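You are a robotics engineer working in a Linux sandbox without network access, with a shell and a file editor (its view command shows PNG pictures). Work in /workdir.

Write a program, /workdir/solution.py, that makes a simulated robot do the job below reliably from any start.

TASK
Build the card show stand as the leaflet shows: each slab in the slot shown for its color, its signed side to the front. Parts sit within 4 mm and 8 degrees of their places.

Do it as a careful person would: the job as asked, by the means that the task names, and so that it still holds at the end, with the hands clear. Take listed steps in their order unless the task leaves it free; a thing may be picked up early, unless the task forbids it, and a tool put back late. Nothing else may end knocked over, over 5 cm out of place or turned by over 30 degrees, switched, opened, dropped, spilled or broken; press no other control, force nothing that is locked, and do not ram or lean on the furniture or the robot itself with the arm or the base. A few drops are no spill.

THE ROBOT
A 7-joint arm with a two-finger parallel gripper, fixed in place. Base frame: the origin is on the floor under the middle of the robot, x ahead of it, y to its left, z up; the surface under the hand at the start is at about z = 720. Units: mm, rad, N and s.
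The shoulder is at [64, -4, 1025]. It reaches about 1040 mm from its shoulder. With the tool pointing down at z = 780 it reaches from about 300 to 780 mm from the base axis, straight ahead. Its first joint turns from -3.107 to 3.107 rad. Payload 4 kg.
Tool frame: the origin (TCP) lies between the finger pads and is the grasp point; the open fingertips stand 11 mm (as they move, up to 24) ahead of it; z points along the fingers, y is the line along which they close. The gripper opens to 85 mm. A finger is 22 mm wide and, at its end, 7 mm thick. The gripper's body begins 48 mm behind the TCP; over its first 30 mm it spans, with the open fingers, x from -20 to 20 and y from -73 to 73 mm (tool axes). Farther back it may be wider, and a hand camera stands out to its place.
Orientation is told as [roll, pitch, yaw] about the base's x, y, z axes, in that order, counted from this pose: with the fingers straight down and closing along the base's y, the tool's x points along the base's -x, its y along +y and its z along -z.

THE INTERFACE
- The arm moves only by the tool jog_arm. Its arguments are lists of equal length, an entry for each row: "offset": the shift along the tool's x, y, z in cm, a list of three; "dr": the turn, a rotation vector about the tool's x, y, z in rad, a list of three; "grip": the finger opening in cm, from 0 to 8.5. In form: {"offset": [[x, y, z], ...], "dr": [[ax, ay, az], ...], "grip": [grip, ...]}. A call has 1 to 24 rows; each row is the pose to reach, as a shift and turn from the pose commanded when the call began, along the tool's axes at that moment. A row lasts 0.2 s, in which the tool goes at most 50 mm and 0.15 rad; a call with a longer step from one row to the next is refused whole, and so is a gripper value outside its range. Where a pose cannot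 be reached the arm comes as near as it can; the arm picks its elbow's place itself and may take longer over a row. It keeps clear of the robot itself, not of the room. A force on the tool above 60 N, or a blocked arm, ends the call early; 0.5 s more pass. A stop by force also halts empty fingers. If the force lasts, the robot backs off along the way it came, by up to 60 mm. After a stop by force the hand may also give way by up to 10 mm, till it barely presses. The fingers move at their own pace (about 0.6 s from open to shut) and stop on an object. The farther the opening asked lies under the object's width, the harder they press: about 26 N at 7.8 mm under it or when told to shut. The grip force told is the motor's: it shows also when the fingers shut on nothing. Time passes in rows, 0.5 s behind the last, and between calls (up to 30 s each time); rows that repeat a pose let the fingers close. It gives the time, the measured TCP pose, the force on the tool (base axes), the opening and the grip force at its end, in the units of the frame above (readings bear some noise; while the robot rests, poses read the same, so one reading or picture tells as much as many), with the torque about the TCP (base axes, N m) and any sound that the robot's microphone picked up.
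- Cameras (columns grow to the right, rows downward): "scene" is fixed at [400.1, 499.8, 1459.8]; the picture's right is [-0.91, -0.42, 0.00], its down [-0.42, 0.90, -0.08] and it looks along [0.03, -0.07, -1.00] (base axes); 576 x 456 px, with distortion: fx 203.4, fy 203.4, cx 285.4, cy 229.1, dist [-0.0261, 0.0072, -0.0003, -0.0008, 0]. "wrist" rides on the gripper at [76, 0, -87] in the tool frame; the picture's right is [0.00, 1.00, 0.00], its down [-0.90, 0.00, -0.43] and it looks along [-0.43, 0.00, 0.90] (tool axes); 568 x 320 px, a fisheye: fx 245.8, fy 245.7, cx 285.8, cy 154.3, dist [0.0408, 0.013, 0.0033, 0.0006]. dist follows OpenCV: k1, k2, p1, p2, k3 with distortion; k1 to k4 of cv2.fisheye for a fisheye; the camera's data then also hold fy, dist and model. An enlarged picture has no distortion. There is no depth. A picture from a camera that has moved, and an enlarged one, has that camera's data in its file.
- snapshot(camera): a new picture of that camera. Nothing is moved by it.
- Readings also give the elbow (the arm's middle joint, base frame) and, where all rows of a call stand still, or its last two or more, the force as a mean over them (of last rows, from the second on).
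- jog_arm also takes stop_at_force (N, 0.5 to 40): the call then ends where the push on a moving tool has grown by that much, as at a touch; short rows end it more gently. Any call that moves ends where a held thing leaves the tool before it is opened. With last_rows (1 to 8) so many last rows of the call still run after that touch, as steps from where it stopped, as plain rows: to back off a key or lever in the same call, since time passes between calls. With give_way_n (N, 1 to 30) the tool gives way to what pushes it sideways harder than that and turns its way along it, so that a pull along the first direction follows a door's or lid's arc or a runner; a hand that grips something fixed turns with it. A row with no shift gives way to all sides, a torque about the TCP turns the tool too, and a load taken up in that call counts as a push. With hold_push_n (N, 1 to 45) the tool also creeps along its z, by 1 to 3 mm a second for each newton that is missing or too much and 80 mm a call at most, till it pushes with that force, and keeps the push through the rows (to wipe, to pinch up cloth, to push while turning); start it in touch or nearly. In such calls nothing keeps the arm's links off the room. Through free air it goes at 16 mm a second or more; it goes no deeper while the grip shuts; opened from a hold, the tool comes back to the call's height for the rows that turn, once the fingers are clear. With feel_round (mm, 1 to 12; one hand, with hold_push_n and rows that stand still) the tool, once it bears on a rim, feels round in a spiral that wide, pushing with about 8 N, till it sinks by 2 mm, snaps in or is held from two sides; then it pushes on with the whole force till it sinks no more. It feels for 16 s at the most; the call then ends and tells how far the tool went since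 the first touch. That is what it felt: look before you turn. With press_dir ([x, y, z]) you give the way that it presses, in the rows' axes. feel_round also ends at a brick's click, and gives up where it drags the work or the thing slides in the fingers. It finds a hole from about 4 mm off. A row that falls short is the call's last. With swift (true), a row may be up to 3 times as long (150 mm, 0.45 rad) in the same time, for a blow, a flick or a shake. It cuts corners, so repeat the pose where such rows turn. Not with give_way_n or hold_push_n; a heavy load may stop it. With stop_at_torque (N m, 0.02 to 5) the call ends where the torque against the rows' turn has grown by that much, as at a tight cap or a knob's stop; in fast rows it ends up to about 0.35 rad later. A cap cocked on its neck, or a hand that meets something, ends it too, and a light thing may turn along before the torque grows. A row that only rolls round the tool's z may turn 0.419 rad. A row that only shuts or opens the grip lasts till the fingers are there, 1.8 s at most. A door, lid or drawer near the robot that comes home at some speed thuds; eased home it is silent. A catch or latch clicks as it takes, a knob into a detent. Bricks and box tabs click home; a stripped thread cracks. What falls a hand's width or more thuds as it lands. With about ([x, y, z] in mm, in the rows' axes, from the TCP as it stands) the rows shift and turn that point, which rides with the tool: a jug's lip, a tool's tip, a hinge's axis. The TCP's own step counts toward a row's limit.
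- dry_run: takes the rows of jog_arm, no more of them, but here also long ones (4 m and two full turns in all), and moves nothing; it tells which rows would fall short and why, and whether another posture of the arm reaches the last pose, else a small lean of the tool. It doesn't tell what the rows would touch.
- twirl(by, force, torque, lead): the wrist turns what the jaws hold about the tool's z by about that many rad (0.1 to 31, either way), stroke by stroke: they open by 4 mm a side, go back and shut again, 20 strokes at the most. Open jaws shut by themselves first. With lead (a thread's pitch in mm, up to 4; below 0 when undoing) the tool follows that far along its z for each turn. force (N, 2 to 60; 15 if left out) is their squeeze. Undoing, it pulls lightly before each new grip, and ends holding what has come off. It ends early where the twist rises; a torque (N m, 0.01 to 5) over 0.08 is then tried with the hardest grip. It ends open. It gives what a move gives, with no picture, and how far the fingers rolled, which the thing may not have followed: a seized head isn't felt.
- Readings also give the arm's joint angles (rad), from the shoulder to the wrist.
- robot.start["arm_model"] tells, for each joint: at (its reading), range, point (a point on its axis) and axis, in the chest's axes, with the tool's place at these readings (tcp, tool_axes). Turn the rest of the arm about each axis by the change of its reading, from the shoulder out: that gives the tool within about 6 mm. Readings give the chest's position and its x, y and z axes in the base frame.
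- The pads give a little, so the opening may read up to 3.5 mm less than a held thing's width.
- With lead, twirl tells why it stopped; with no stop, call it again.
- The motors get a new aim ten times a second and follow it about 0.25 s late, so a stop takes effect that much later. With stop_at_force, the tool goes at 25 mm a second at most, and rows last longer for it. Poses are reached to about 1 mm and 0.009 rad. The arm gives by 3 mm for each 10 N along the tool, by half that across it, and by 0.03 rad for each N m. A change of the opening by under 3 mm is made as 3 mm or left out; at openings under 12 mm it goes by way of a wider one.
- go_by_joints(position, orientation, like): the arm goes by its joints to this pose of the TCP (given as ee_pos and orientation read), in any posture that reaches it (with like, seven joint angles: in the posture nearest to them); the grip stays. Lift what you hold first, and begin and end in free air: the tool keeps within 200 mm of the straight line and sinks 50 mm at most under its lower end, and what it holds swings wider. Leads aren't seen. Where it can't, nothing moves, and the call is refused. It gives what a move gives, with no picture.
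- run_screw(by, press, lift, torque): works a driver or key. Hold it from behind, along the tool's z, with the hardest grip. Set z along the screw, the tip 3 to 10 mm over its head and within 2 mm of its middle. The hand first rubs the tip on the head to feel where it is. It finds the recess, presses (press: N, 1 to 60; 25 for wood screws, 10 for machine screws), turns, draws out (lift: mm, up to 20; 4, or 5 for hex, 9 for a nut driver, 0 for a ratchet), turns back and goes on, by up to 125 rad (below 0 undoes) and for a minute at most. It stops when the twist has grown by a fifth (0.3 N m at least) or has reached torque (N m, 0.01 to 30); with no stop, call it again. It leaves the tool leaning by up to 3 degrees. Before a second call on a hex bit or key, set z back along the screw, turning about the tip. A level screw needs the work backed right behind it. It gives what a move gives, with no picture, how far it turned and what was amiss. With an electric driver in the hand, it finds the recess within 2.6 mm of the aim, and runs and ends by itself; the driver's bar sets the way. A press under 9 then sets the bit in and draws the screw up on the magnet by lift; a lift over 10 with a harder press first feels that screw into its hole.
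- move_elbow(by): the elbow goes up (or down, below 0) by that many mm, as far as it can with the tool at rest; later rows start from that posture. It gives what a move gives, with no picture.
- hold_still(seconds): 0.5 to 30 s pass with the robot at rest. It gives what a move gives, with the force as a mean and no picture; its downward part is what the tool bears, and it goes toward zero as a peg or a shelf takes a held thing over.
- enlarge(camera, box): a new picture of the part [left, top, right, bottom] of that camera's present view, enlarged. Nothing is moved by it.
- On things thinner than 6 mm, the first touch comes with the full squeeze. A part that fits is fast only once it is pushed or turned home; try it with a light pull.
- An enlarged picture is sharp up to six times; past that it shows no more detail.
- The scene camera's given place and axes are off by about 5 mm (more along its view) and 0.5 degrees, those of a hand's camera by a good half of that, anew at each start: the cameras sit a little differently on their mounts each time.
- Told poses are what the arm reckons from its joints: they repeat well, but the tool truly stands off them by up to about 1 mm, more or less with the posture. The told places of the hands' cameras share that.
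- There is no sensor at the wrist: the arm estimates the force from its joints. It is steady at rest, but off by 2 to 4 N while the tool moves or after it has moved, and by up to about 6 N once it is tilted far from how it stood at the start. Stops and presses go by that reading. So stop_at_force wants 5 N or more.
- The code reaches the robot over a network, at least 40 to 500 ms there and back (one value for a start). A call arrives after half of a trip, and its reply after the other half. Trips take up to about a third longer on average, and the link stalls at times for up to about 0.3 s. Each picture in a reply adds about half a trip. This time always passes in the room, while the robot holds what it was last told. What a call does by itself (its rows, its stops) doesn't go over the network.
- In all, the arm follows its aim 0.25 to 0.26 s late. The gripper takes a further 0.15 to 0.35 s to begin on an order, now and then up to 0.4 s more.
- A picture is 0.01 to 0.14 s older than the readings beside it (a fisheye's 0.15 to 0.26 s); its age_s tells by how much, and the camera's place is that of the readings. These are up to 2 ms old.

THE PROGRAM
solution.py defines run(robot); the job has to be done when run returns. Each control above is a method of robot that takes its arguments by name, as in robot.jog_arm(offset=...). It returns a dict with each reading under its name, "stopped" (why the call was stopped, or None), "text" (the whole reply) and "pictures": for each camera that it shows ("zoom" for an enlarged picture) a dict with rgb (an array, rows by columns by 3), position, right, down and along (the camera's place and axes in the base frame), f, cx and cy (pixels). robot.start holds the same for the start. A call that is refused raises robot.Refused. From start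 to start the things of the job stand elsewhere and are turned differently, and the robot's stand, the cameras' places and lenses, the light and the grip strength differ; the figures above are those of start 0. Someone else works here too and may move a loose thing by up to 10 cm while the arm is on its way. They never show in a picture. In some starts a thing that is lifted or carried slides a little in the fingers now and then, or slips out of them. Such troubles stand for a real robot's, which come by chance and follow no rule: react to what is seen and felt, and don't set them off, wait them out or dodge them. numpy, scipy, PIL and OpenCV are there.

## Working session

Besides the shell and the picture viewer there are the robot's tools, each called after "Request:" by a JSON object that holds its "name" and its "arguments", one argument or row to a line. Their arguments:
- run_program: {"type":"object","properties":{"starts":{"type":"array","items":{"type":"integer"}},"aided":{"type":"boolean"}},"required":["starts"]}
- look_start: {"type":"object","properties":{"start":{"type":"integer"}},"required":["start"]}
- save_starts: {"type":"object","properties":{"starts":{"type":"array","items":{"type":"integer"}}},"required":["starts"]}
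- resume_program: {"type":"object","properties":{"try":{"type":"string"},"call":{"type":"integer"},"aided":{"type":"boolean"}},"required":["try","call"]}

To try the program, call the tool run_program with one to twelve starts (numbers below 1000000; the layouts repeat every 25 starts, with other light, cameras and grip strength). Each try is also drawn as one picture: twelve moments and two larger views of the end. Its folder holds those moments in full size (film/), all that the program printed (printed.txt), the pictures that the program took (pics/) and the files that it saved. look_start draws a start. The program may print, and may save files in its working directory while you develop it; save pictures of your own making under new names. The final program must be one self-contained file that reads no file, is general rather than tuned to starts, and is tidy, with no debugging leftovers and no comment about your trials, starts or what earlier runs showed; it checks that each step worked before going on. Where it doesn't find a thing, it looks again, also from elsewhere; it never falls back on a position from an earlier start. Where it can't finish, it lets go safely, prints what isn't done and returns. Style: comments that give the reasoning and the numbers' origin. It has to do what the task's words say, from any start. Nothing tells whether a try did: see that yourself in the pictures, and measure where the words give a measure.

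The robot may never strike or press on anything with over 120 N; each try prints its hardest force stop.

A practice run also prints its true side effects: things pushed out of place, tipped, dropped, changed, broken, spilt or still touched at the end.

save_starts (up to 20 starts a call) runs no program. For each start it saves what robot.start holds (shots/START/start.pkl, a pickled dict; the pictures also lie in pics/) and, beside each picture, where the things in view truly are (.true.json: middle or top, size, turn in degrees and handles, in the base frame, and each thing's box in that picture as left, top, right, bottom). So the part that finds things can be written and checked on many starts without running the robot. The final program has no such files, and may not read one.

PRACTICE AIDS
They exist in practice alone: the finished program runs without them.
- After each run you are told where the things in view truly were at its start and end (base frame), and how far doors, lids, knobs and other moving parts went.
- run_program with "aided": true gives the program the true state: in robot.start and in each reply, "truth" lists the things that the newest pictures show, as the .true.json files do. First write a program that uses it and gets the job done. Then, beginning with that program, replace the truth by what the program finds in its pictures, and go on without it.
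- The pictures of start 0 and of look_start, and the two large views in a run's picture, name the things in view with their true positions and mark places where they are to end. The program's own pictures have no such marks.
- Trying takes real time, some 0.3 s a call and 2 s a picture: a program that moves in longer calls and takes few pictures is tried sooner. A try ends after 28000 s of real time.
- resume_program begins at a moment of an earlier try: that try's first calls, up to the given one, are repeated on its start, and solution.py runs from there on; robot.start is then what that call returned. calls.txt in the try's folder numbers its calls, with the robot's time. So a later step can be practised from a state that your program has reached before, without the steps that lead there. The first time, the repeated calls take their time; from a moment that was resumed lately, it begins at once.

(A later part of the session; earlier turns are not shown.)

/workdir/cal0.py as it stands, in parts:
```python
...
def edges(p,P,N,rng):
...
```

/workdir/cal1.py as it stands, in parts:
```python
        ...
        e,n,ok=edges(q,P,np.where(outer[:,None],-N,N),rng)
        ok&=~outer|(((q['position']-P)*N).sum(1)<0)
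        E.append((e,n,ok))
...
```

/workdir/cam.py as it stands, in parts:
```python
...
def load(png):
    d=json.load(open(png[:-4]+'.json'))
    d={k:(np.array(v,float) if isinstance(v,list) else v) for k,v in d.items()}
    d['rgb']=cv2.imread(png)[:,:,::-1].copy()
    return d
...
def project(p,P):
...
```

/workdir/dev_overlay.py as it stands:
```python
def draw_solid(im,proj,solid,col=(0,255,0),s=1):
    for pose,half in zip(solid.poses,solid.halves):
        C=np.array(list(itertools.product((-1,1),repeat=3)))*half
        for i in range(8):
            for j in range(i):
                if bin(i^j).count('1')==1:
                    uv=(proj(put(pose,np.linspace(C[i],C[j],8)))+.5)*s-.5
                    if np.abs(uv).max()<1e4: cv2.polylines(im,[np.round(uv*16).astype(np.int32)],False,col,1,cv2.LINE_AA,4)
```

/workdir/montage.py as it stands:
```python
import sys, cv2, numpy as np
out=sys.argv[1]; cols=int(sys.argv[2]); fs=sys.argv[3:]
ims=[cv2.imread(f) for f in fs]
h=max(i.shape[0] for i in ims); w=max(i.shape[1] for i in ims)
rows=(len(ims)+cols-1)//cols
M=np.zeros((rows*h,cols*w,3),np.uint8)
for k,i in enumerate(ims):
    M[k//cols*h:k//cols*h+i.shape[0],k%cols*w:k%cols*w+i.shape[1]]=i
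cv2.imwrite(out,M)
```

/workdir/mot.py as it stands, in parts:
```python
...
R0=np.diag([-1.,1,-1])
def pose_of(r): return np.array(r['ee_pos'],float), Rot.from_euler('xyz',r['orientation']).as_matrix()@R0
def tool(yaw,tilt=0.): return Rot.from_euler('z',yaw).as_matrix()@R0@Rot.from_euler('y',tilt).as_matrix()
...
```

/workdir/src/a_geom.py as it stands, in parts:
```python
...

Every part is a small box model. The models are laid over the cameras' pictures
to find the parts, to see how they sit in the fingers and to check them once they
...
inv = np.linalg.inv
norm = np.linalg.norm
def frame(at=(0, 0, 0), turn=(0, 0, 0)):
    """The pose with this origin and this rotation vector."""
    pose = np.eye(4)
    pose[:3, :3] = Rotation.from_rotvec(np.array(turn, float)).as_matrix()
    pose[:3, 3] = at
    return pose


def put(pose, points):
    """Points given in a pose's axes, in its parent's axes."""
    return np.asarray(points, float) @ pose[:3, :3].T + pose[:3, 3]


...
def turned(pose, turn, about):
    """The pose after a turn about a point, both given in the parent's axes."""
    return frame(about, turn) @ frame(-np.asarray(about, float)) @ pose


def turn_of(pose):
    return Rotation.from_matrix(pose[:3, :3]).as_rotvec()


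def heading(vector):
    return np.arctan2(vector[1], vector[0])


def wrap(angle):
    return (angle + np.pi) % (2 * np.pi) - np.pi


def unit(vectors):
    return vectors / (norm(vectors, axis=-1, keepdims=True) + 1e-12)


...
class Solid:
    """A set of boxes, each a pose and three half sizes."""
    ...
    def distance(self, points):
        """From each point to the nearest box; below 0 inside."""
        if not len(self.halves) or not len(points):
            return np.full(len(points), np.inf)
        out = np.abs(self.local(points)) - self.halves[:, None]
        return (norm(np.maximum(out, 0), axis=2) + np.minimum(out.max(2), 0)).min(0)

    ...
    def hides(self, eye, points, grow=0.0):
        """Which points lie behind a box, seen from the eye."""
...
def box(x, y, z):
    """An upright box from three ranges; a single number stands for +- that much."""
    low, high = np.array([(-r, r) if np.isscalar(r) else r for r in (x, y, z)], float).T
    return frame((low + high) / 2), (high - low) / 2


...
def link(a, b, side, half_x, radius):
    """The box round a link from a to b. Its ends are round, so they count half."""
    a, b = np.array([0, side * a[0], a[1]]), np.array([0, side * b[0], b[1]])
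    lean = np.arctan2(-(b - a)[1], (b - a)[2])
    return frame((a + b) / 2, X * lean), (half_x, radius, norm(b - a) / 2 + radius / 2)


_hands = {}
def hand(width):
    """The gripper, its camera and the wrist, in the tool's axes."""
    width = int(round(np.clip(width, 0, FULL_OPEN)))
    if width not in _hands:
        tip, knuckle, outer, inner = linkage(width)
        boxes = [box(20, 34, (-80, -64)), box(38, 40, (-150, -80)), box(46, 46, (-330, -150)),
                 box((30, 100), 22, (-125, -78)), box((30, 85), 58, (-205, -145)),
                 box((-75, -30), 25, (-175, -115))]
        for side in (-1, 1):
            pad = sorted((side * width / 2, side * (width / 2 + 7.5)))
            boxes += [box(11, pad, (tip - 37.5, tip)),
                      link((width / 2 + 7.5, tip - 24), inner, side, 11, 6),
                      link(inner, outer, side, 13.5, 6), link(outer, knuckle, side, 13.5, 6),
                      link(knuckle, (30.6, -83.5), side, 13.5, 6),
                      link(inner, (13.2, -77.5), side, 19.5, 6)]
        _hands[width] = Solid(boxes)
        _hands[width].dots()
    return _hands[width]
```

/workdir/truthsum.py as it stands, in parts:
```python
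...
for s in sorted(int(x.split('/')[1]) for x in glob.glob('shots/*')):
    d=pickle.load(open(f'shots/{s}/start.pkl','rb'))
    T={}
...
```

Request:
{"name": "run_program", "arguments": {
  "starts": [5]
}}

```text
start 5: the program ran to its end; ended at 16 s after 10 calls; force stops 0; side effects: none; picture: runs/011_start5/film.png
truly, at the start (base frame, mm): display base middle [455.0, 338.0, 732.0], turned 163.0 degrees; short post middle [279.0, 594.0, 766.0], turned -43.0 degrees; short post middle [236.0, 635.0, 766.0], turned -43.0 degrees; slotted rail middle [167.0, 517.0, 751.0], turned -43.0 degrees; tall post middle [323.0, 553.0, 799.0], turned -43.0 degrees; tall post middle [192.0, 676.0, 799.0], turned -43.0 degrees; slotted rail middle [213.0, 567.0, 751.0], turned -43.0 degrees; autograph slab middle [687.0, 45.0, 794.0], turned -42.0 degrees; autograph slab middle [653.0, 163.0, 794.0], turned 138.0 degrees; autograph slab middle [644.0, -4.0, 794.0], turned 138.0 degrees; autograph slab middle [731.0, 93.0, 794.0], turned -42.0 degrees; autograph slab middle [566.0, 66.0, 794.0], turned -42.0 degrees; autograph slab middle [610.0, 114.0, 794.0], turned -42.0 degrees; sorting block middle [648.0, 80.0, 734.0], turned -42.0 degrees
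truly, at the end (base frame, mm): display base middle [455.0, 338.0, 732.0], turned 163.0 degrees; short post middle [279.0, 594.0, 766.0], turned -43.0 degrees; short post middle [236.0, 635.0, 766.0], turned -43.0 degrees; slotted rail middle [167.0, 517.0, 751.0], turned -43.0 degrees; tall post middle [323.0, 553.0, 799.0], turned -43.0 degrees; tall post middle [192.0, 676.0, 799.0], turned -43.0 degrees; slotted rail middle [213.0, 567.0, 751.0], turned -43.0 degrees; autograph slab middle [687.0, 45.0, 794.0], turned -42.0 degrees; autograph slab middle [653.0, 163.0, 794.0], turned 138.0 degrees; autograph slab middle [644.0, -4.0, 794.0], turned 138.0 degrees; autograph slab middle [731.0, 93.0, 794.0], turned -42.0 degrees; autograph slab middle [566.0, 66.0, 794.0], turned -42.0 degrees; autograph slab middle [610.0, 114.0, 794.0], turned -42.0 degrees; foam block middle [212.0, 566.0, 730.0], turned -43.0 degrees; card show stand leaflet middle [738.0, 670.0, 853.0], turned -35.0 degrees
go [ 450.  400. 1000.] err [-0.4  0.2 -0.2] [ 0.0005  0.004  -0.001 ] F [-0.9, -2.0, -1.2] w 7.1 None [] q [0.798, 0.635, 0.007, 1.108, -0.007, 1.4, 0.649] 2.3 3.4
go [ 450.  400. 1000.] err [0.3 0.3 0.2] [-0.0032 -0.0025  0.0009] F [-1.5, 0.7, -1.0] w 7.1 None [] q [0.632, 0.956, 0.185, 0.632, -0.559, 1.958, -0.845] 1.9 6.9
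grip 3.0 30.3 0.0 [-1.4, 0.5, -0.9] [450.2, 400.5, 1000.1] 9.7
go [ 450.  400. 1000.] err [ 0.  -0.3 -0.4] [ 0.0016 -0.0016 -0.0033] F [-1.6, -0.9, -0.1] w 30.3 None [] q [0.555, 0.953, -0.072, 0.644, -0.38, 1.908, 0.653] 2.1 14.4
```

```bash
cd /workdir; cat > t1.py <<'E'
exec(open('src/a_geom.py').read()); exec(open('dev_overlay.py').read())
import cam,pickle
L=pickle.load(open('runs/011_start5/log.pkl','rb'))
for k,(r,z) in enumerate(L):
    p=z['pictures']['zoom']; T=np.eye(4); T[:3,3]=r['ee_pos']; T[:3,:3]=Rotation.from_euler('xyz',r['orientation']).as_matrix()@np.diag([-1,1,-1])
    s=4; A,B=np.meshgrid(np.arange(-100,100,1/s),np.arange(-170,40,1/s))
    P=np.stack([0*A,A,B] if k<2 else [A,0*A,B],-1).reshape(-1,3)
    uv=cam.project(p,put(T,P)).astype(np.float32)
    im=cv2.remap((255*(p['rgb'][:,:,::-1]/255)**.6).astype(np.uint8),uv[:,0].reshape(A.shape),uv[:,1].reshape(A.shape),cv2.INTER_CUBIC)
    for v in range(-100,100,10):
        cv2.line(im,((v+100)*s,0),((v+100)*s,2000),(255,0,0) if v%50==0 else (255,200,120),1)
    for v in range(-170,40,10):
        cv2.line(im,(0,(v+170)*s),(2000,(v+170)*s),(255,0,0) if v%50==0 else (255,200,120),1)
    draw_solid(im,lambda P:np.c_[P[:,1 if k<2 else 0]+100,P[:,2]+170]*s,hand(r['width']),(0,0,255))
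    cv2.imwrite(f'pics/t{k}.png',im)
E
python3 t1.py; python3 montage.py pics/m.png 3 pics/t[0-2].png
```

```text
(no output)
```

View /workdir/pics/m.png

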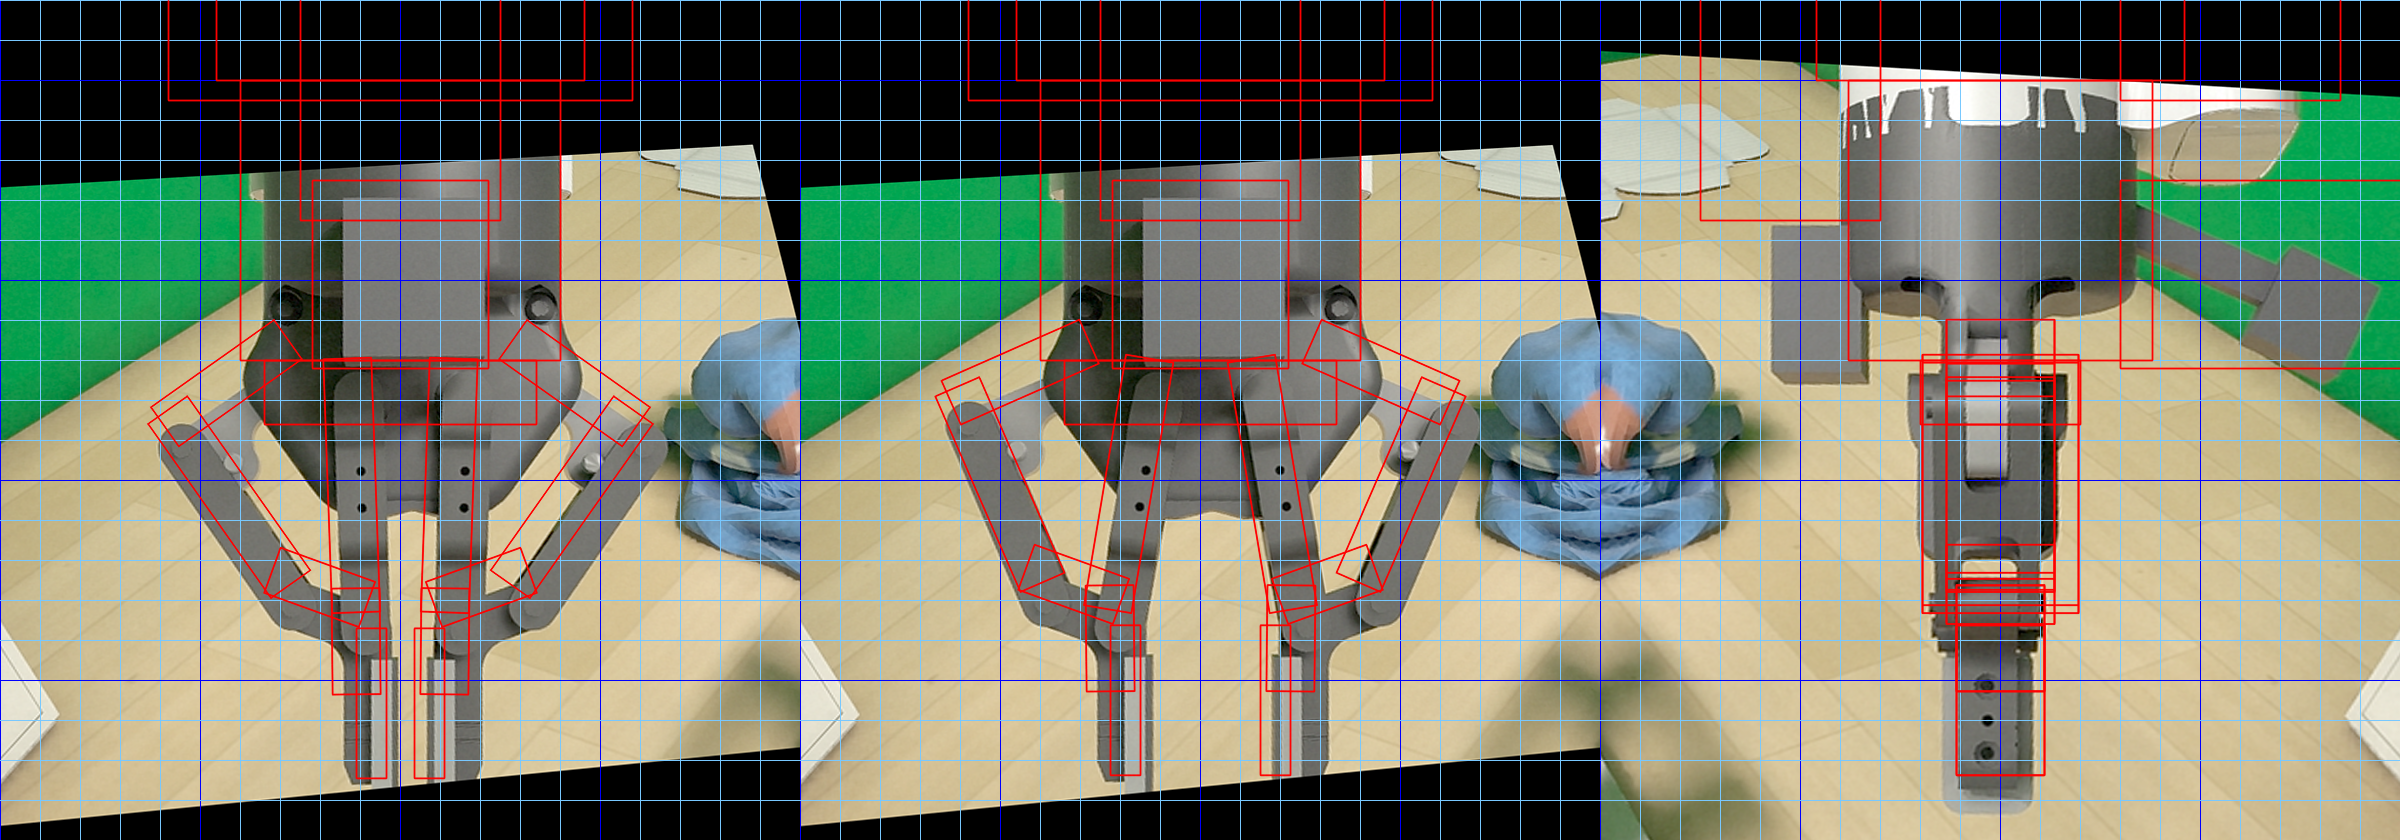

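```bash
cd /workdir; python3 - <<'E'
s=open('src/a_geom.py').read()
a=s.index("        boxes = [box(20, 34"); b=s.index("        _hands[width] = Solid")
s=s[:a]+'''        # Measured on side views: palm, body, wrist, the camera with its bracket,
        # the wrist's own camera housing and the plug box on the far side.
        boxes = [box(15, 22, (-66, -48)), box(16, 42, (-96, -66)), box(37, 38, (-150, -96)),
                 box(46, 46, (-330, -150)), box((62, 98), 18, (-116, -80)),
                 box((30, 66), 8, (-127, -100)), box((30, 82), 52, (-190, -130)),
                 box((-55, -30), 19, (-122, -80))]
        for side in (-1, 1):
            pad = sorted((side * width / 2, side * (width / 2 + 7)))
            back = sorted((side * (width / 2 + 7), side * (width / 2 + 13.5)))
            boxes += [box(11, pad, (tip - 37.5, tip)), box(7.5, back, (tip - 42, tip - 6)),
                      link(inner, outer, side, 13.5, 6), link(outer, knuckle, side, 13.5, 6),
                      link(knuckle, (30.6, -83.5), side, 13.5, 6),
                      link(inner, (13.2, -77.5), side, 19.5, 6)]
'''+s[b:]
open('src/a_geom.py','w').write(s)
E
cat > src/b_parts.py <<'E'


# ----------------------------------------------------------------------------
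# The kit. Sizes were measured with the hand camera. In every part x runs along
# the stand, y from its front to its back and z up.
# ----------------------------------------------------------------------------
TABLE = 720.0
BASE_TOP, FOAM_TOP, RACK_FLOOR = TABLE + 24, TABLE + 20, TABLE + 6
POST_X, SLOT_X, ROW = 103.0, 44.0, 58.0       # holes and slots from the middle; row pitch
TALL, SHORT = 115.0, 50.0                     # posts, from shoulder to shoulder
FOOT, TENON = 15.0, 18.0                      # their lower and upper tenons
RAIL_HIGH, SLOT_DEEP, SLAB_HIGH, CAP = 22.0, 15.0, 136.0, 28.0
SLOT = (81.5, 7.5)

# Hues in degrees, with the table's wood balanced to TABLE_RGB, and how far they stray.
TABLE_RGB = np.array([200.0, 172.0, 120.0])
HUES = {"red": (354, 13), "orange": (24, 11), "yellow": (50, 11), "green": (135, 35),
        "blue": (220, 20), "purple": (272, 25), "walnut": (13, 13), "oak": (37, 14)}


class Shape:
    """A kind of part: the room that it takes and the edges that a camera can see."""

    def __init__(self, kind, colour):
        self.kind, self.colour = kind, colour
        self.boxes, self.opaque, self.samples = [], [], []

    def edge(self, a, b, first, second, gap, radius=0.0, rim=False, faint=False):
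        """Samples along an edge; first and second are the normals of its faces."""
        count = max(4, int(norm(b - a) / gap))
        margin = min(0.2, 2.5 / norm(b - a))
        for share in np.linspace(margin, 1 - margin, count):
            self.samples.append([*(a + (b - a) * share), *unit(b - a), *first, *second,
                                 radius, rim, faint])

    def block(self, x, y, z, gap, radius=0.0, skip=(), faint=False):
        """Adds a box. Edges of the faces in skip, as (axis, sign), adjoin another box."""
        pose, half = box(x, y, z)
        self.boxes.append((pose, half))
        if not faint:
            self.opaque.append((pose, half - 0.3 * radius - 0.15))
        axes = np.eye(3)
        for along in range(3):
            i, j = [k for k in range(3) if k != along]
            for si, sj in itertools.product((-1, 1), repeat=2):
                if (i, si) not in skip and (j, sj) not in skip:
                    middle = pose[:3, 3] + si * half[i] * axes[i] + sj * half[j] * axes[j]
                    reach = half[along] * axes[along]
                    self.edge(middle - reach, middle + reach, si * axes[i], sj * axes[j],
                              gap, radius, faint=faint)
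        return self

    def hole(self, x, y, z, size, face=Z):
        """Adds the rim of a hole, which shows as a step into the dark."""
        middle = np.array([x, y, z], float)
        for out, along, far, long in ((X, Y, *size), (Y, X, *size[::-1])):
            for sign in (-1, 1):
                side = middle + sign * out * far / 2
                self.edge(side - along * long / 2, side + along * long / 2, face, -sign * out,
                          5.0, rim=True)
        return self

    def done(self):
        table = np.array(self.samples, float)
        self.point, self.tangent, self.first, self.second = np.split(table[:, :12], 4, axis=1)
        self.radius, self.rim, self.faint = table[:, 12], table[:, 13] > 0, table[:, 14] > 0
        self.solid, self.body = Solid(self.boxes), Solid(self.opaque)
        dots = self.solid.dots()
        self.low, self.high = dots.min(0), dots.max(0)
        self.middle = (self.low + self.high) / 2
        return self


def base_shape():
    """Origin: the middle of its top."""
    shape = Shape("base", "walnut").block(125, 85, (-24, 0), 9, skip=[(2, -1)])
    for side in (-1, 1):
        shape.hole(side * SLOT_X, -ROW, 0, SLOT)
        for y in (0, ROW):
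            shape.hole(side * POST_X, y, 0, (12.7, 12.7))
    return shape.done()


def post_shape(length):
    """Origin: the middle of its lower shoulder. Both tenons end in a chamfer."""
    shape = Shape("post", "oak").block(10, 10, (0, length), 3, radius=1.0)
    shape.block(4, 4, (length, length + TENON - 1.2), 2.5, skip=[(2, -1), (2, 1)])
    shape.block(2.8, 2.8, (length + TENON - 1.2, length + TENON), 2.5, skip=[(2, -1)])
    return shape.block(6, 6, (-FOOT + 1.2, 0), 2.5, skip=[(2, -1), (2, 1)]).done()


def rail_shape():
    """Origin: the middle of its underside. The end holes go right through."""
    shape = Shape("rail", "walnut").block(119, 15, (0, RAIL_HIGH), 6)
    for side in (-1, 1):
        shape.hole(side * SLOT_X, 0, RAIL_HIGH, SLOT)
        shape.hole(side * POST_X, 0, RAIL_HIGH, (8.8, 8.8))
        shape.hole(side * POST_X, 0, 0, (8.8, 8.8), face=-Z)
    return shape.done()


def slab_shape(colour):
    """Origin: the middle of its foot. A clear case under a coloured cap; signed side -y."""
    shape = Shape("slab", colour).block(40, 3.2, (SLAB_HIGH - CAP, SLAB_HIGH), 3, radius=0.8)
    return shape.block(40, 3, (0, SLAB_HIGH - CAP), 8, skip=[(2, 1)], faint=True).done()
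E
cat > src/c_vision.py <<'E'


# ----------------------------------------------------------------------------
# Pictures
# ----------------------------------------------------------------------------
class View:
    """A picture and its camera. mount corrects the camera's told pose."""

    def __init__(self, picture, mount=np.eye(4), tool=None, width=0.0, gain=None):
        self.rgb = picture["rgb"].astype(np.float32)
        self.size = np.array(self.rgb.shape[1::-1])
        self.focal = np.array([picture["f"], picture.get("fy", picture["f"])], float)
        self.centre = np.array([picture["cx"], picture["cy"]], float)
        self.dist = np.array(picture["dist"], float) if "dist" in picture else None
        self.fisheye = picture.get("model") == "fisheye"
        axes = np.array([picture["right"], picture["down"], picture["along"]], float).T
        self.told = frame(picture["position"], Rotation.from_matrix(axes).as_rotvec())
        self.pose = self.told @ mount
        self.tool = tool
        self.fingers = Solid() if tool is None else hand(width).at(tool)
        # The camera sits inside its own box, which hides nothing.
        clear = [b for b in zip(self.fingers.poses, self.fingers.halves)
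                 if Solid([b]).distance(self.told[None, :3, 3])[0] > 20]
        self.fingers = Solid(clear)
        self.gain = np.ones(3) if gain is None else gain
        self._tones, self._colours = None, {}

    @property
    def eye(self):
        return self.pose[:3, 3]

    def pixels(self, points, pose=None):
        pose = self.pose if pose is None else pose
        seen = (np.asarray(points, float) - pose[:3, 3]) @ pose[:3, :3]
        if self.fisheye:
            off = np.hypot(seen[..., 0], seen[..., 1])[..., None] + 1e-9
            angle = np.arctan2(off, seen[..., 2:])
            bent = angle * np.polyval([*self.dist[::-1], 1], angle ** 2)
            return seen[..., :2] * bent / off * self.focal + self.centre
        flat = seen[..., :2] / np.maximum(seen[..., 2:], 1e-3)
        if self.dist is not None:
            k1, k2, _, _, k3 = self.dist      # the tangential terms stay under a pixel
            flat = flat * np.polyval([k3, k2, k1, 1], np.minimum((flat ** 2).sum(-1), 9))[..., None]
        return flat * self.focal + self.centre

    def at_height(self, pixels, z):
        """Where the rays through these pixels meet a level plane; nan if they do not."""
        flat = (np.asarray(pixels, float) - self.centre) / self.focal
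        if self.dist is not None:
            undo = cv2.fisheye.undistortPoints if self.fisheye else cv2.undistortPoints
            flat = undo(flat[:, None], np.eye(3), self.dist)[:, 0]
        rays = np.c_[flat, np.ones(len(flat))] @ self.pose[:3, :3].T
        far = (z - self.eye[2]) / np.where(rays[:, 2] < -1e-3, rays[:, 2], np.nan)
        return self.eye + rays * far[:, None]

    def shows(self, pixels, margin=2):
        return np.all((pixels > margin) & (pixels < self.size - 1 - margin), axis=-1)

    def grain(self, point):
        """The size of a pixel at that point, in mm."""
        return norm(point - self.eye, axis=-1) / self.focal[0]

    def lookup(self, layer, pixels):
        column = np.clip(np.rint(pixels[..., 0]), 0, self.size[0] - 1).astype(int)
        row = np.clip(np.rint(pixels[..., 1]), 0, self.size[1] - 1).astype(int)
        return layer[row, column]

    @property
    def tones(self):
        """Log brightness and two log colour ratios: edges then look alike in any light.

        Colour counts more, as shadows change mostly the brightness.
        """
        if self._tones is None:
            r, g, b = np.log(cv2.GaussianBlur(self.rgb, (0, 0), 0.6) + 14).transpose(2, 0, 1)
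            self._tones = np.dstack([(r + g + b) / 3, 1.6 * (r - g), (r + g) / 2 - b])
        return self._tones

    def colour(self, name):
        """How much each pixel looks like this colour, from 0 to 1."""
        if name not in self._colours:
            rgb = cv2.GaussianBlur(self.rgb, (0, 0), 0.7) * self.gain.astype(np.float32)
            hue, saturation, value = cv2.split(cv2.cvtColor(rgb / 255, cv2.COLOR_RGB2HSV))
            middle, spread = HUES[name]
            off = np.abs((hue - middle + 180) % 360 - 180) / spread
            # The table's wood has a saturation of 0.4, and hues near it need more to count.
            least = {"orange": 0.55, "yellow": 0.55, "oak": 0.42, "walnut": 0.15}.get(name, 0.25)
            self._colours[name] = (np.clip((1.25 - off) / 0.5, 0, 1)
                                   * np.clip((saturation - least) / 0.12, 0, 1)
                                   * np.clip((value - 0.06) / 0.06, 0, 1))
        return self._colours[name]

    def balance(self):
        """Channel gains that undo the colour cast, taken from the table's wood."""
        hue, saturation, value = cv2.split(cv2.cvtColor(self.rgb / 255, cv2.COLOR_RGB2HSV))
        wood = ((hue > 25) & (hue < 58) & (saturation > 0.2) & (saturation < 0.6)
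                & (value > 0.3) & (value < 0.97))
        if wood.sum() < 500:
            return np.ones(3)
        gain = TABLE_RGB / np.median(self.rgb[wood], axis=0)
        return gain / gain.mean()


# ----------------------------------------------------------------------------
# Laying a model over a picture
# ----------------------------------------------------------------------------
def outline(shape, eyes, chosen=slice(None)):
    """The edges as seen from each eye (given in the part's axes).

    Returns their points, the direction from the part (or from a hole's rim) outward
    across the line of sight, whether they face the eye, and whether they stand against
    what is behind the part rather than between two of its faces.
    """
    point, tangent = shape.point[chosen], shape.tangent[chosen]
    first, second, rim = shape.first[chosen], shape.second[chosen], shape.rim[chosen]
    sight = unit(eyes[:, None] - point)
    a, b = (sight * first).sum(-1), (sight * second).sum(-1)
    facing = np.where(rim, a > 0.25, (a > 0.02) | (b > 0.02))
    border = rim | (a <= 0.02) | (b <= 0.02)
    corner = np.where(rim[:, None], second, first + second)
    across = unit(np.cross(tangent, sight))
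    across *= np.where((across * corner).sum(-1, keepdims=True) < 0, -1, 1)
    # A rounded edge shows where the line of sight grazes it.
    graze = np.where(border[..., None], across, unit(corner))
    return point + shape.radius[chosen, None] * (graze - corner), across, facing, border


def contrast(view, shape, poses, step, by_colour=False, chosen=None):
    """For many poses at once: how strongly the picture changes across the model's edges.

    The two sides are probed `step` mm off, so a pose that far out still scores.
    """
    if chosen is None:
        chosen = np.flatnonzero(~shape.faint)
    layer = view.colour(shape.colour) if by_colour else view.tones
    scores = []
    for batch in np.array_split(poses, 1 + len(poses) * len(chosen) // 200000):
        turns, places = batch[:, :3, :3], batch[:, :3, 3]
        eyes = np.einsum("kji,kj->ki", turns, view.eye - places)
        point, across, facing, border = outline(shape, eyes, chosen)
        point = point @ turns.transpose(0, 2, 1) + places[:, None]
        across = across @ turns.transpose(0, 2, 1)
        reach = np.maximum(step, 1.2 * view.grain(point))[..., None]
        inner = view.pixels(point - across * np.minimum(reach, 3.0 if shape.kind == "slab" else 99))
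        outer = view.pixels(point + across * reach)
        inside, outside = view.lookup(layer, inner), view.lookup(layer, outer)
        rim = shape.rim[chosen]
        if by_colour:
            bright = view.tones[..., 0]
            darker = np.clip((view.lookup(bright, inner) - view.lookup(bright, outer)) / 0.5, 0, 1)
            value = np.where(rim, inside * darker, inside - outside)
        else:
            change = np.where(rim, inside[..., 0] - outside[..., 0], norm(inside - outside, axis=-1))
            value = np.clip(change, 0, None) / (np.abs(change) + 0.25)
        counted = facing & border
        scores.append((value * counted * view.shows(outer)).sum(1) / (counted.sum(1) + 1e-6))
    return np.concatenate(scores)


def scatter(pose, pivot, steps):
    """The pose moved by each row of steps: a shift and a turn about the pivot, in its own axes."""
    moves = np.tile(np.eye(4), (len(steps), 1, 1))
    moves[:, :3, :3] = Rotation.from_rotvec(steps[:, 3:]).as_matrix()
    moves[:, :3, 3] = steps[:, :3] + pivot - moves[:, :3, :3] @ pivot
    return pose @ moves


def visible(view, shape, pose, others):
    """The edge samples that nothing hides: their numbers, points, outward directions, kinds."""
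    eye = put(inv(pose), view.eye)
    point, across, facing, border = (a[0] for a in outline(shape, eye[None]))
    chosen = np.flatnonzero(facing & view.shows(view.pixels(put(pose, point)), 4))
    there = put(pose, point[chosen])
    lifted = point[chosen] + 0.5 * unit(eye - point[chosen])
    hidden = (shape.body.hides(eye, lifted) | view.fingers.hides(view.eye, there, 0.8)
              | others.hides(view.eye, put(pose, lifted), 0.2))
    chosen = chosen[~hidden]
    return chosen, point[chosen], across[chosen], border[chosen]


def climb(view, shape, pose, spread, others=Solid(), pivot=None, by_colour=False):
    """The best-scoring pose within the spread (shifts and turns in the part's axes)."""
    chosen = visible(view, shape, pose, others)[0]
    chosen = chosen[~shape.faint[chosen]]
    if len(chosen) < 8:
        return pose, 0.0
    chosen = chosen[::1 + len(chosen) // 110]
    pivot = shape.point[chosen].mean(0) if pivot is None else pivot
    spread = np.array(spread, float)
    lever = np.median(norm(shape.point[chosen] - pivot, axis=1))
    size = max(spread[:3].max(), spread[3:].max() * lever)
    dice = np.random.default_rng(0)
    steps = dice.uniform(-1, 1, (1500, 6)) * spread
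    steps[0] = 0
    for shrink in (0.22, 0.11, 0.055, 0.03):
        score = contrast(view, shape, scatter(pose, pivot, steps), max(0.4, size * shrink),
                         by_colour, chosen)
        # Among equals, the pose nearest to the expected one wins.
        score -= 0.02 * ((steps / (spread + 1e-9)) ** 2).max(1)
        best = steps[np.argsort(-score)[:12]]
        steps = np.repeat(best, 40, axis=0) + dice.normal(0, 0.7, (480, 6)) * spread * shrink
        steps[::40] = best
    return scatter(pose, pivot, best[:1])[0], score.max()


class Sighting:
    """The picture's edges near the model's, found to a fraction of a pixel."""

    def __init__(self, view, shape, pose, others, reach):
        self.view = view
        chosen, self.point, across, self.border = visible(view, shape, pose, others)
        self.rim, self.faint = shape.rim[chosen], shape.faint[chosen]
        there = put(pose, self.point)
        at = view.pixels(there)
        along = unit(view.pixels(put(pose, self.point + shape.tangent[chosen])) - at)
        self.normal = along[:, ::-1] * [1, -1]
        outward = view.pixels(put(pose, self.point + across)) - at
        self.normal *= np.where((outward * self.normal).sum(1, keepdims=True) < 0, -1, 1)
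        self.grain = view.grain(there)
        self.found, self.strength = at, np.zeros(len(at))
        if not len(at):
            return
        limit = np.maximum(reach / self.grain, 1.5)[:, None]
        offsets = np.arange(-np.ceil(limit.max()) - 2, np.ceil(limit.max()) + 2.1, 0.5)
        line = at[:, None] + self.normal[:, None] * offsets[:, None]
        strip = np.stack([line + along[:, None] * k for k in (-1.5, 0, 1.5)])
        profile = np.stack([map_coordinates(view.tones[..., c], [strip[..., 1], strip[..., 0]],
                                            order=1, mode="nearest").mean(0) for c in range(3)], -1)
        # Log tones pull an edge toward its dark side, so it is located on plain ones.
        plain = np.stack([map_coordinates(view.rgb[..., c], [strip[..., 1], strip[..., 0]],
                                          order=1, mode="nearest").mean(0) for c in range(3)], -1)
        slope = 2 * gaussian_filter1d(profile, 1.4, axis=1, order=1)
        steep = norm(gaussian_filter1d(plain, 1.6, axis=1, order=1), axis=-1)
        strength = np.where(self.rim[:, None], -slope[..., 0], norm(slope, axis=-1))
        peak = (steep >= np.roll(steep, 1, 1)) & (steep > np.roll(steep, -1, 1))
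        merit = np.clip(strength, 0, 0.15) * peak * np.clip(1 - 0.7 * (offsets / limit) ** 2, 0, 1)
        merit[np.abs(offsets) > limit] = 0
        rows, top = np.arange(len(at)), np.clip(merit.argmax(1), 1, len(offsets) - 2)
        left, middle, right = (steep[rows, top + k] for k in (-1, 0, 1))
        fraction = np.clip(0.5 * (left - right) / (left - 2 * middle + right - 1e-9), -1, 1)
        self.found = at + self.normal * (offsets[top] + 0.5 * fraction)[:, None]
        self.strength = np.where(merit[rows, top] > 0, strength[rows, top], 0)

    def misses(self, pose, camera=None):
        """From each model edge to the edge found, in mm."""
        at = self.view.pixels(put(pose, self.point), camera)
        return ((self.found - at) * self.normal).sum(1) * self.grain

    def weights(self):
        """One over each miss's scatter. Noise gives slopes of 0.01 a pixel, edges 0.03 to 0.3."""
        scatter_mm = np.hypot(0.3 * self.grain, 0.15) * np.where(self.border, 1, 2.5)
        return np.clip((self.strength - 0.015) / 0.035, 0, 1) / scatter_mm

    def agreement(self, pose):
        """How many of the model's firm outer edges the picture confirms, and of how many."""
        firm = self.border & ~self.faint
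        near = np.abs(self.misses(pose)) < np.maximum(0.6, 0.9 * self.grain)
        return (firm & near & (self.strength > 0.025)).sum(), firm.sum()


def solve(misses, weights, prior, start):
    """Robust least squares with a Gaussian prior of these widths round zero."""
    values, free = start.copy(), np.flatnonzero(prior > 0)
    for _ in range(4):
        now = misses(values) * weights
        slopes = np.zeros((len(now), len(free)))
        for column, k in enumerate(free):
            nudged = values.copy()
            nudged[k] += prior[k] * 1e-3
            slopes[:, column] = (misses(nudged) * weights - now) / 1e-3
        trust = 1 / (1 + (now / max(1.5, 2.5 * np.median(np.abs(now[weights > 0])))) ** 2) ** 2
        # Neighbouring samples share their errors: about four of them tell as much as one.
        normal = slopes.T @ (slopes * trust[:, None]) / 4 + np.eye(len(free))
        pull = slopes.T @ (now * trust) / 4 + values[free] / prior[free]
        values[free] -= np.linalg.solve(normal, pull) * prior[free]
    return values


def fit(views, shape, pose, prior, others=Solid(), pivot=None, reach=2.5, start=None):
    """Refines a pose that is right to within `reach` mm.

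    prior: how far it may be out (shifts, turns; 0 is fixed). Returns the pose and the
    share of its edges that the pictures confirm.
    """
    pivot = shape.middle if pivot is None else pivot
    prior, values = np.array(prior, float), np.zeros(6)
    if start is not None:
        move = inv(pose) @ start
        values = np.r_[put(move, pivot) - pivot, turn_of(move)] * (prior > 0)

    def moved(step):
        return scatter(pose, pivot, step[None])[0]

    for limit in (reach, min(reach, 1.2), 0.7):
        seen = [Sighting(view, shape, moved(values), others, limit) for view in views]
        weights = np.concatenate([s.weights() for s in seen])
        if (weights > 0).sum() < 8:
            return pose, 0.0
        values = solve(lambda step: np.concatenate([s.misses(moved(step)) for s in seen]),
                       weights, prior, values)
    good, total = np.sum([s.agreement(moved(values)) for s in seen], axis=0)
    return moved(values), good / max(total, 12)


def candidates(view, shape, lying, others=Solid(), around=None, within=None, count=3):
    """Searches a picture for a part that lies like this pose, at any place and heading."""
    mask = view.colour(shape.colour) > 0.5
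    rows, columns = np.nonzero(mask)
    if len(rows) < 5:
        return []
    corners = put(lying, shape.solid.dots())
    anchor = put(lying, shape.point[~shape.faint].mean(0))
    spots = view.at_height(np.c_[columns, rows], anchor[2])
    far = norm(spots[:, :2], axis=1)
    spots = spots[(far > 250) & (far < 1000)]             # the table within reach
    if around is not None:
        spots = spots[norm(spots[:, :2] - around[:2], axis=1) < within]
    if not len(spots):
        return []
    extent = np.ptp(corners[:, :2], axis=0)
    cell = 9.0 if shape.kind == "base" else 5.0 if shape.kind == "rail" else 3.5
    while True:
        cells = np.unique(np.rint(spots[:, :2] / cell), axis=0) * cell
        if len(cells) <= 2500:
            break
        cell *= 1.2
    upright = lying[2, 2] > 0.9
    period = np.pi / 2 if shape.kind == "post" and upright else np.pi if upright else 2 * np.pi
    turn = min(0.2, 2.6 * cell / extent.max())
    poses = np.array([turned(lying, Z * a, anchor) for a in np.arange(0, period, turn)])
    poses = np.repeat(poses[None], len(cells), axis=0)
    poses[..., :2, 3] += (cells - anchor[:2])[:, None]
    poses = poses.reshape(-1, 4, 4)
    chosen = np.flatnonzero(~shape.faint & ~shape.rim
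                            & (put(lying, shape.point)[:, 2] > corners[:, 2].min() + FOOT + 0.5
                               if shape.kind == "post" and upright else True))
    score = contrast(view, shape, poses, 0.8 * cell, True, chosen[::1 + len(chosen) // 48])
    up = np.abs(lying[2, :3]) > 0.9                       # the part's own upward axis
    spread = np.r_[1.5 * cell * ~up, 1.5 * turn * up]
    found = []
    places = poses[:, :3, :3] @ shape.middle + poses[:, :3, 3]
    for _ in range(2 * count):
        best = score.argmax()
        if score[best] < 0.1:
            break
        flips = (0, np.pi) if shape.kind == "base" else (0,)
        found.append(max((climb(view, shape, turned(poses[best], Z * a, places[best]), spread,
                                others, by_colour=True) for a in flips), key=lambda f: f[1]))
        score[norm(places - places[best], axis=1) < max(20, extent.min() * 0.7)] = 0
    return sorted(found, key=lambda f: -f[1])[:count]
E
cat >> dev_overlay.py <<'E'
def draw_fit(im,view,shape,pose,others=Solid(),s=1):
    S=Sighting(view,shape,pose,others,0.7)
    if not len(S.point): return
    at=view.pixels(put(pose,S.point)); m=np.abs(S.misses(pose))
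    for a,mm,st,b,g in zip(at,m,S.strength,S.border,S.grain):
        good=mm<max(.6,.9*g) and st>.025
        col=((0,255,0) if b else (255,255,0)) if good else ((0,0,255) if b else (255,0,255))
        cv2.circle(im,tuple(np.round(((a+.5)*s-.5)*16).astype(int)),14,col,-1,cv2.LINE_AA,4)
def bgr(view,s=1):
    im=np.clip(view.rgb[:,:,::-1],0,255).astype(np.uint8).copy()
    return cv2.resize(im,None,fx=s,fy=s,interpolation=cv2.INTER_CUBIC) if s!=1 else im
E
cat > t2.py <<'E'
for f in ['src/a_geom.py','src/b_parts.py','src/c_vision.py','dev_overlay.py']: exec(open(f).read())
import pickle,json,time
np.set_printoptions(precision=2,suppress=True)
S={'display base':(base_shape(),744),'slotted rail':(rail_shape(),740),'tall post':(post_shape(TALL),740),'short post':(post_shape(SHORT),740)}
for c in ['red','yellow','green','blue','orange','purple']: S[c]=(slab_shape(c),726)
slabi={'red':0,'yellow':1,'green':2,'blue':3,'orange':4,'purple':5}
for s in range(12):
    d=pickle.load(open(f'shots/{s}/start.pkl','rb')); T=json.load(open(f'shots/{s}/pics/000_scene.true.json'))['things']
    v=View(d['pictures']['scene']); v.gain=v.balance(); out=[]; t0=time.time()
    for n,(sh,z) in S.items():
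        C=candidates(v,sh,frame((0,0,z)))
        tr=[t for t in T if t['name']==n] if n not in slabi else [t for t in T if 'slab' in t['name']]
        out.append(n[:7]+' '+','.join('%.0f(%.2f)'%(min(norm(put(p,sh.middle)[:2]-t['centre'][:2]) for t in tr),sc) for p,sc in C[:2]))
        if n=='display base': out[-1]+=' dy %.0f'%np.degrees(wrap(heading(C[0][0][:3,0])-np.radians(tr[0]['yaw'])))
    print(s,v.gain,' | '.join(out),round(time.time()-t0))
E
python3 t2.py
```

```text
0 [1.03 0.99 0.98] display 8(0.93),372(0.47) dy 1 | slotted 4(0.97),4(0.96) | tall po 13(0.70),28(0.58) | short p 90(0.79),73(0.70) | red 50(0.19),181(0.08) | yellow 28(0.33),8(0.29) | green 245(0.82),230(0.63) | blue 170(0.55),124(0.53) | orange 258(0.78),257(0.67) | purple 13(0.31),18(0.29) 10
1 [1.   1.   1.01] display 4(0.94),357(0.40) dy 0 | slotted 4(0.98),6(0.98) | tall po 2(0.73),14(0.63) | short p 78(0.78),61(0.70) | red 113(0.16),635(0.10) | yellow 428(0.43),484(0.39) | green 675(0.84),653(0.81) | blue 122(0.58),98(0.54) | orange 588(0.78),604(0.75) | purple  11
2 [1.06 1.   0.94] display 4(0.95),289(0.41) dy -1 | slotted 2(1.00),2(0.95) | tall po 3(0.72),2(0.48) | short p 73(0.68),70(0.56) | red 286(0.12),165(0.09) | yellow 24(0.60),43(0.52) | green 421(0.73),404(0.68) | blue 70(0.62),123(0.55) | orange 8(0.82),178(0.54) | purple 27(0.48),4(0.44) 11
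3 [1.01 1.01 0.98] display 307(0.40),82(0.25) dy -68 | slotted 15(0.87),16(0.82) | tall po 18(0.72),7(0.71) | short p 95(0.76),68(0.72) | red 273(0.18),30(0.15) | yellow 24(0.83),7(0.69) | green 127(0.86),101(0.85) | blue 130(0.68),102(0.59) | orange 67(0.57),58(0.50) | purple 35(0.38),22(0.28) 12
4 [1.01 1.   0.99] display 12(0.86),336(0.41) dy 0 | slotted 8(0.99),8(0.95) | tall po 3(0.73),9(0.64) | short p 730(0.79),88(0.71) | red 249(0.16),366(0.15) | yellow 38(0.29),11(0.29) | green 482(0.76),580(0.74) | blue 121(0.66),97(0.60) | orange 582(0.68),612(0.64) | purple  13
5 [1.   0.99 1.01] display 13(0.80),341(0.46) dy 0 | slotted 7(0.98),6(0.91) | tall po 5(0.79),5(0.74) | short p 705(0.81),5(0.75) | red 37(0.40),32(0.32) | yellow 25(0.71),44(0.67) | green 114(0.70),109(0.64) | blue 43(0.54),27(0.50) | orange 24(0.80),9(0.76) | purple 33(0.30) 10
6 [1.05 0.99 0.96] display 4(0.96),327(0.39) dy -0 | slotted 6(1.00),7(0.96) | tall po 5(0.68),12(0.62) | short p 82(0.71),684(0.66) | red 384(0.13),493(0.13) | yellow 3(0.76),15(0.71) | green 1554(0.99),1530(0.68) | blue 171(0.65),195(0.62) | orange 853(0.74),142(0.64) | purple 21(0.38),15(0.37) 13
7 [1.02 1.01 0.97] display 9(0.97),339(0.43) dy 1 | slotted 9(0.98),9(0.97) | tall po 5(0.83),5(0.78) | short p 8(0.78),95(0.71) | red 49(0.39),5(0.30) | yellow 6(0.94),17(0.77) | green 130(0.64),752(0.52) | blue 209(0.73),48(0.67) | orange 12(0.89),11(0.83) | purple 53(0.63),8(0.54) 11
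8 [1.05 0.99 0.95] display 6(1.00),370(0.45) dy 0 | slotted 9(0.99),8(0.99) | tall po 13(0.74),28(0.68) | short p 112(0.84),40(0.62) | red 7(0.23),37(0.22) | yellow 6(0.85),23(0.63) | green 1092(0.74),1053(0.69) | blue 6(0.68),140(0.55) | orange 4(0.95),23(0.55) | purple 7(0.51),19(0.46) 9
9 [1.04 1.   0.96] display 5(0.96),336(0.38) dy 1 | slotted 5(0.96),4(0.88) | tall po 6(0.75),860(0.68) | short p 730(0.75),69(0.69) | red 327(0.25),422(0.09) | yellow 14(0.81),6(0.80) | green 9(0.82),366(0.80) | blue 135(0.82),5(0.70) | orange 1086(0.85),1117(0.81) | purple 12(0.49),16(0.42) 11
10 [0.98 0.98 1.04] display 4(0.97),354(0.46) dy 0 | slotted 2(0.98),2(0.96) | tall po 6(0.75),11(0.68) | short p 86(0.69),623(0.68) | red 224(0.19),36(0.19) | yellow 10(0.81),14(0.59) | green 814(0.73),207(0.46) | blue 7(0.73),21(0.64) | orange 8(0.76),232(0.56) | purple 1(0.57),14(0.56) 9
11 [1.05 1.   0.95] display 8(0.98),299(0.41) dy 0 | slotted 10(0.99),10(0.97) | tall po 7(0.83),4(0.67) | short p 81(0.71),57(0.66) | red 11(0.32),18(0.24) | yellow 6(0.76),29(0.55) | green 504(0.84),527(0.80) | blue 3(0.84),14(0.74) | orange 7(0.66),253(0.50) | purple 5(0.58),28(0.43) 11
```

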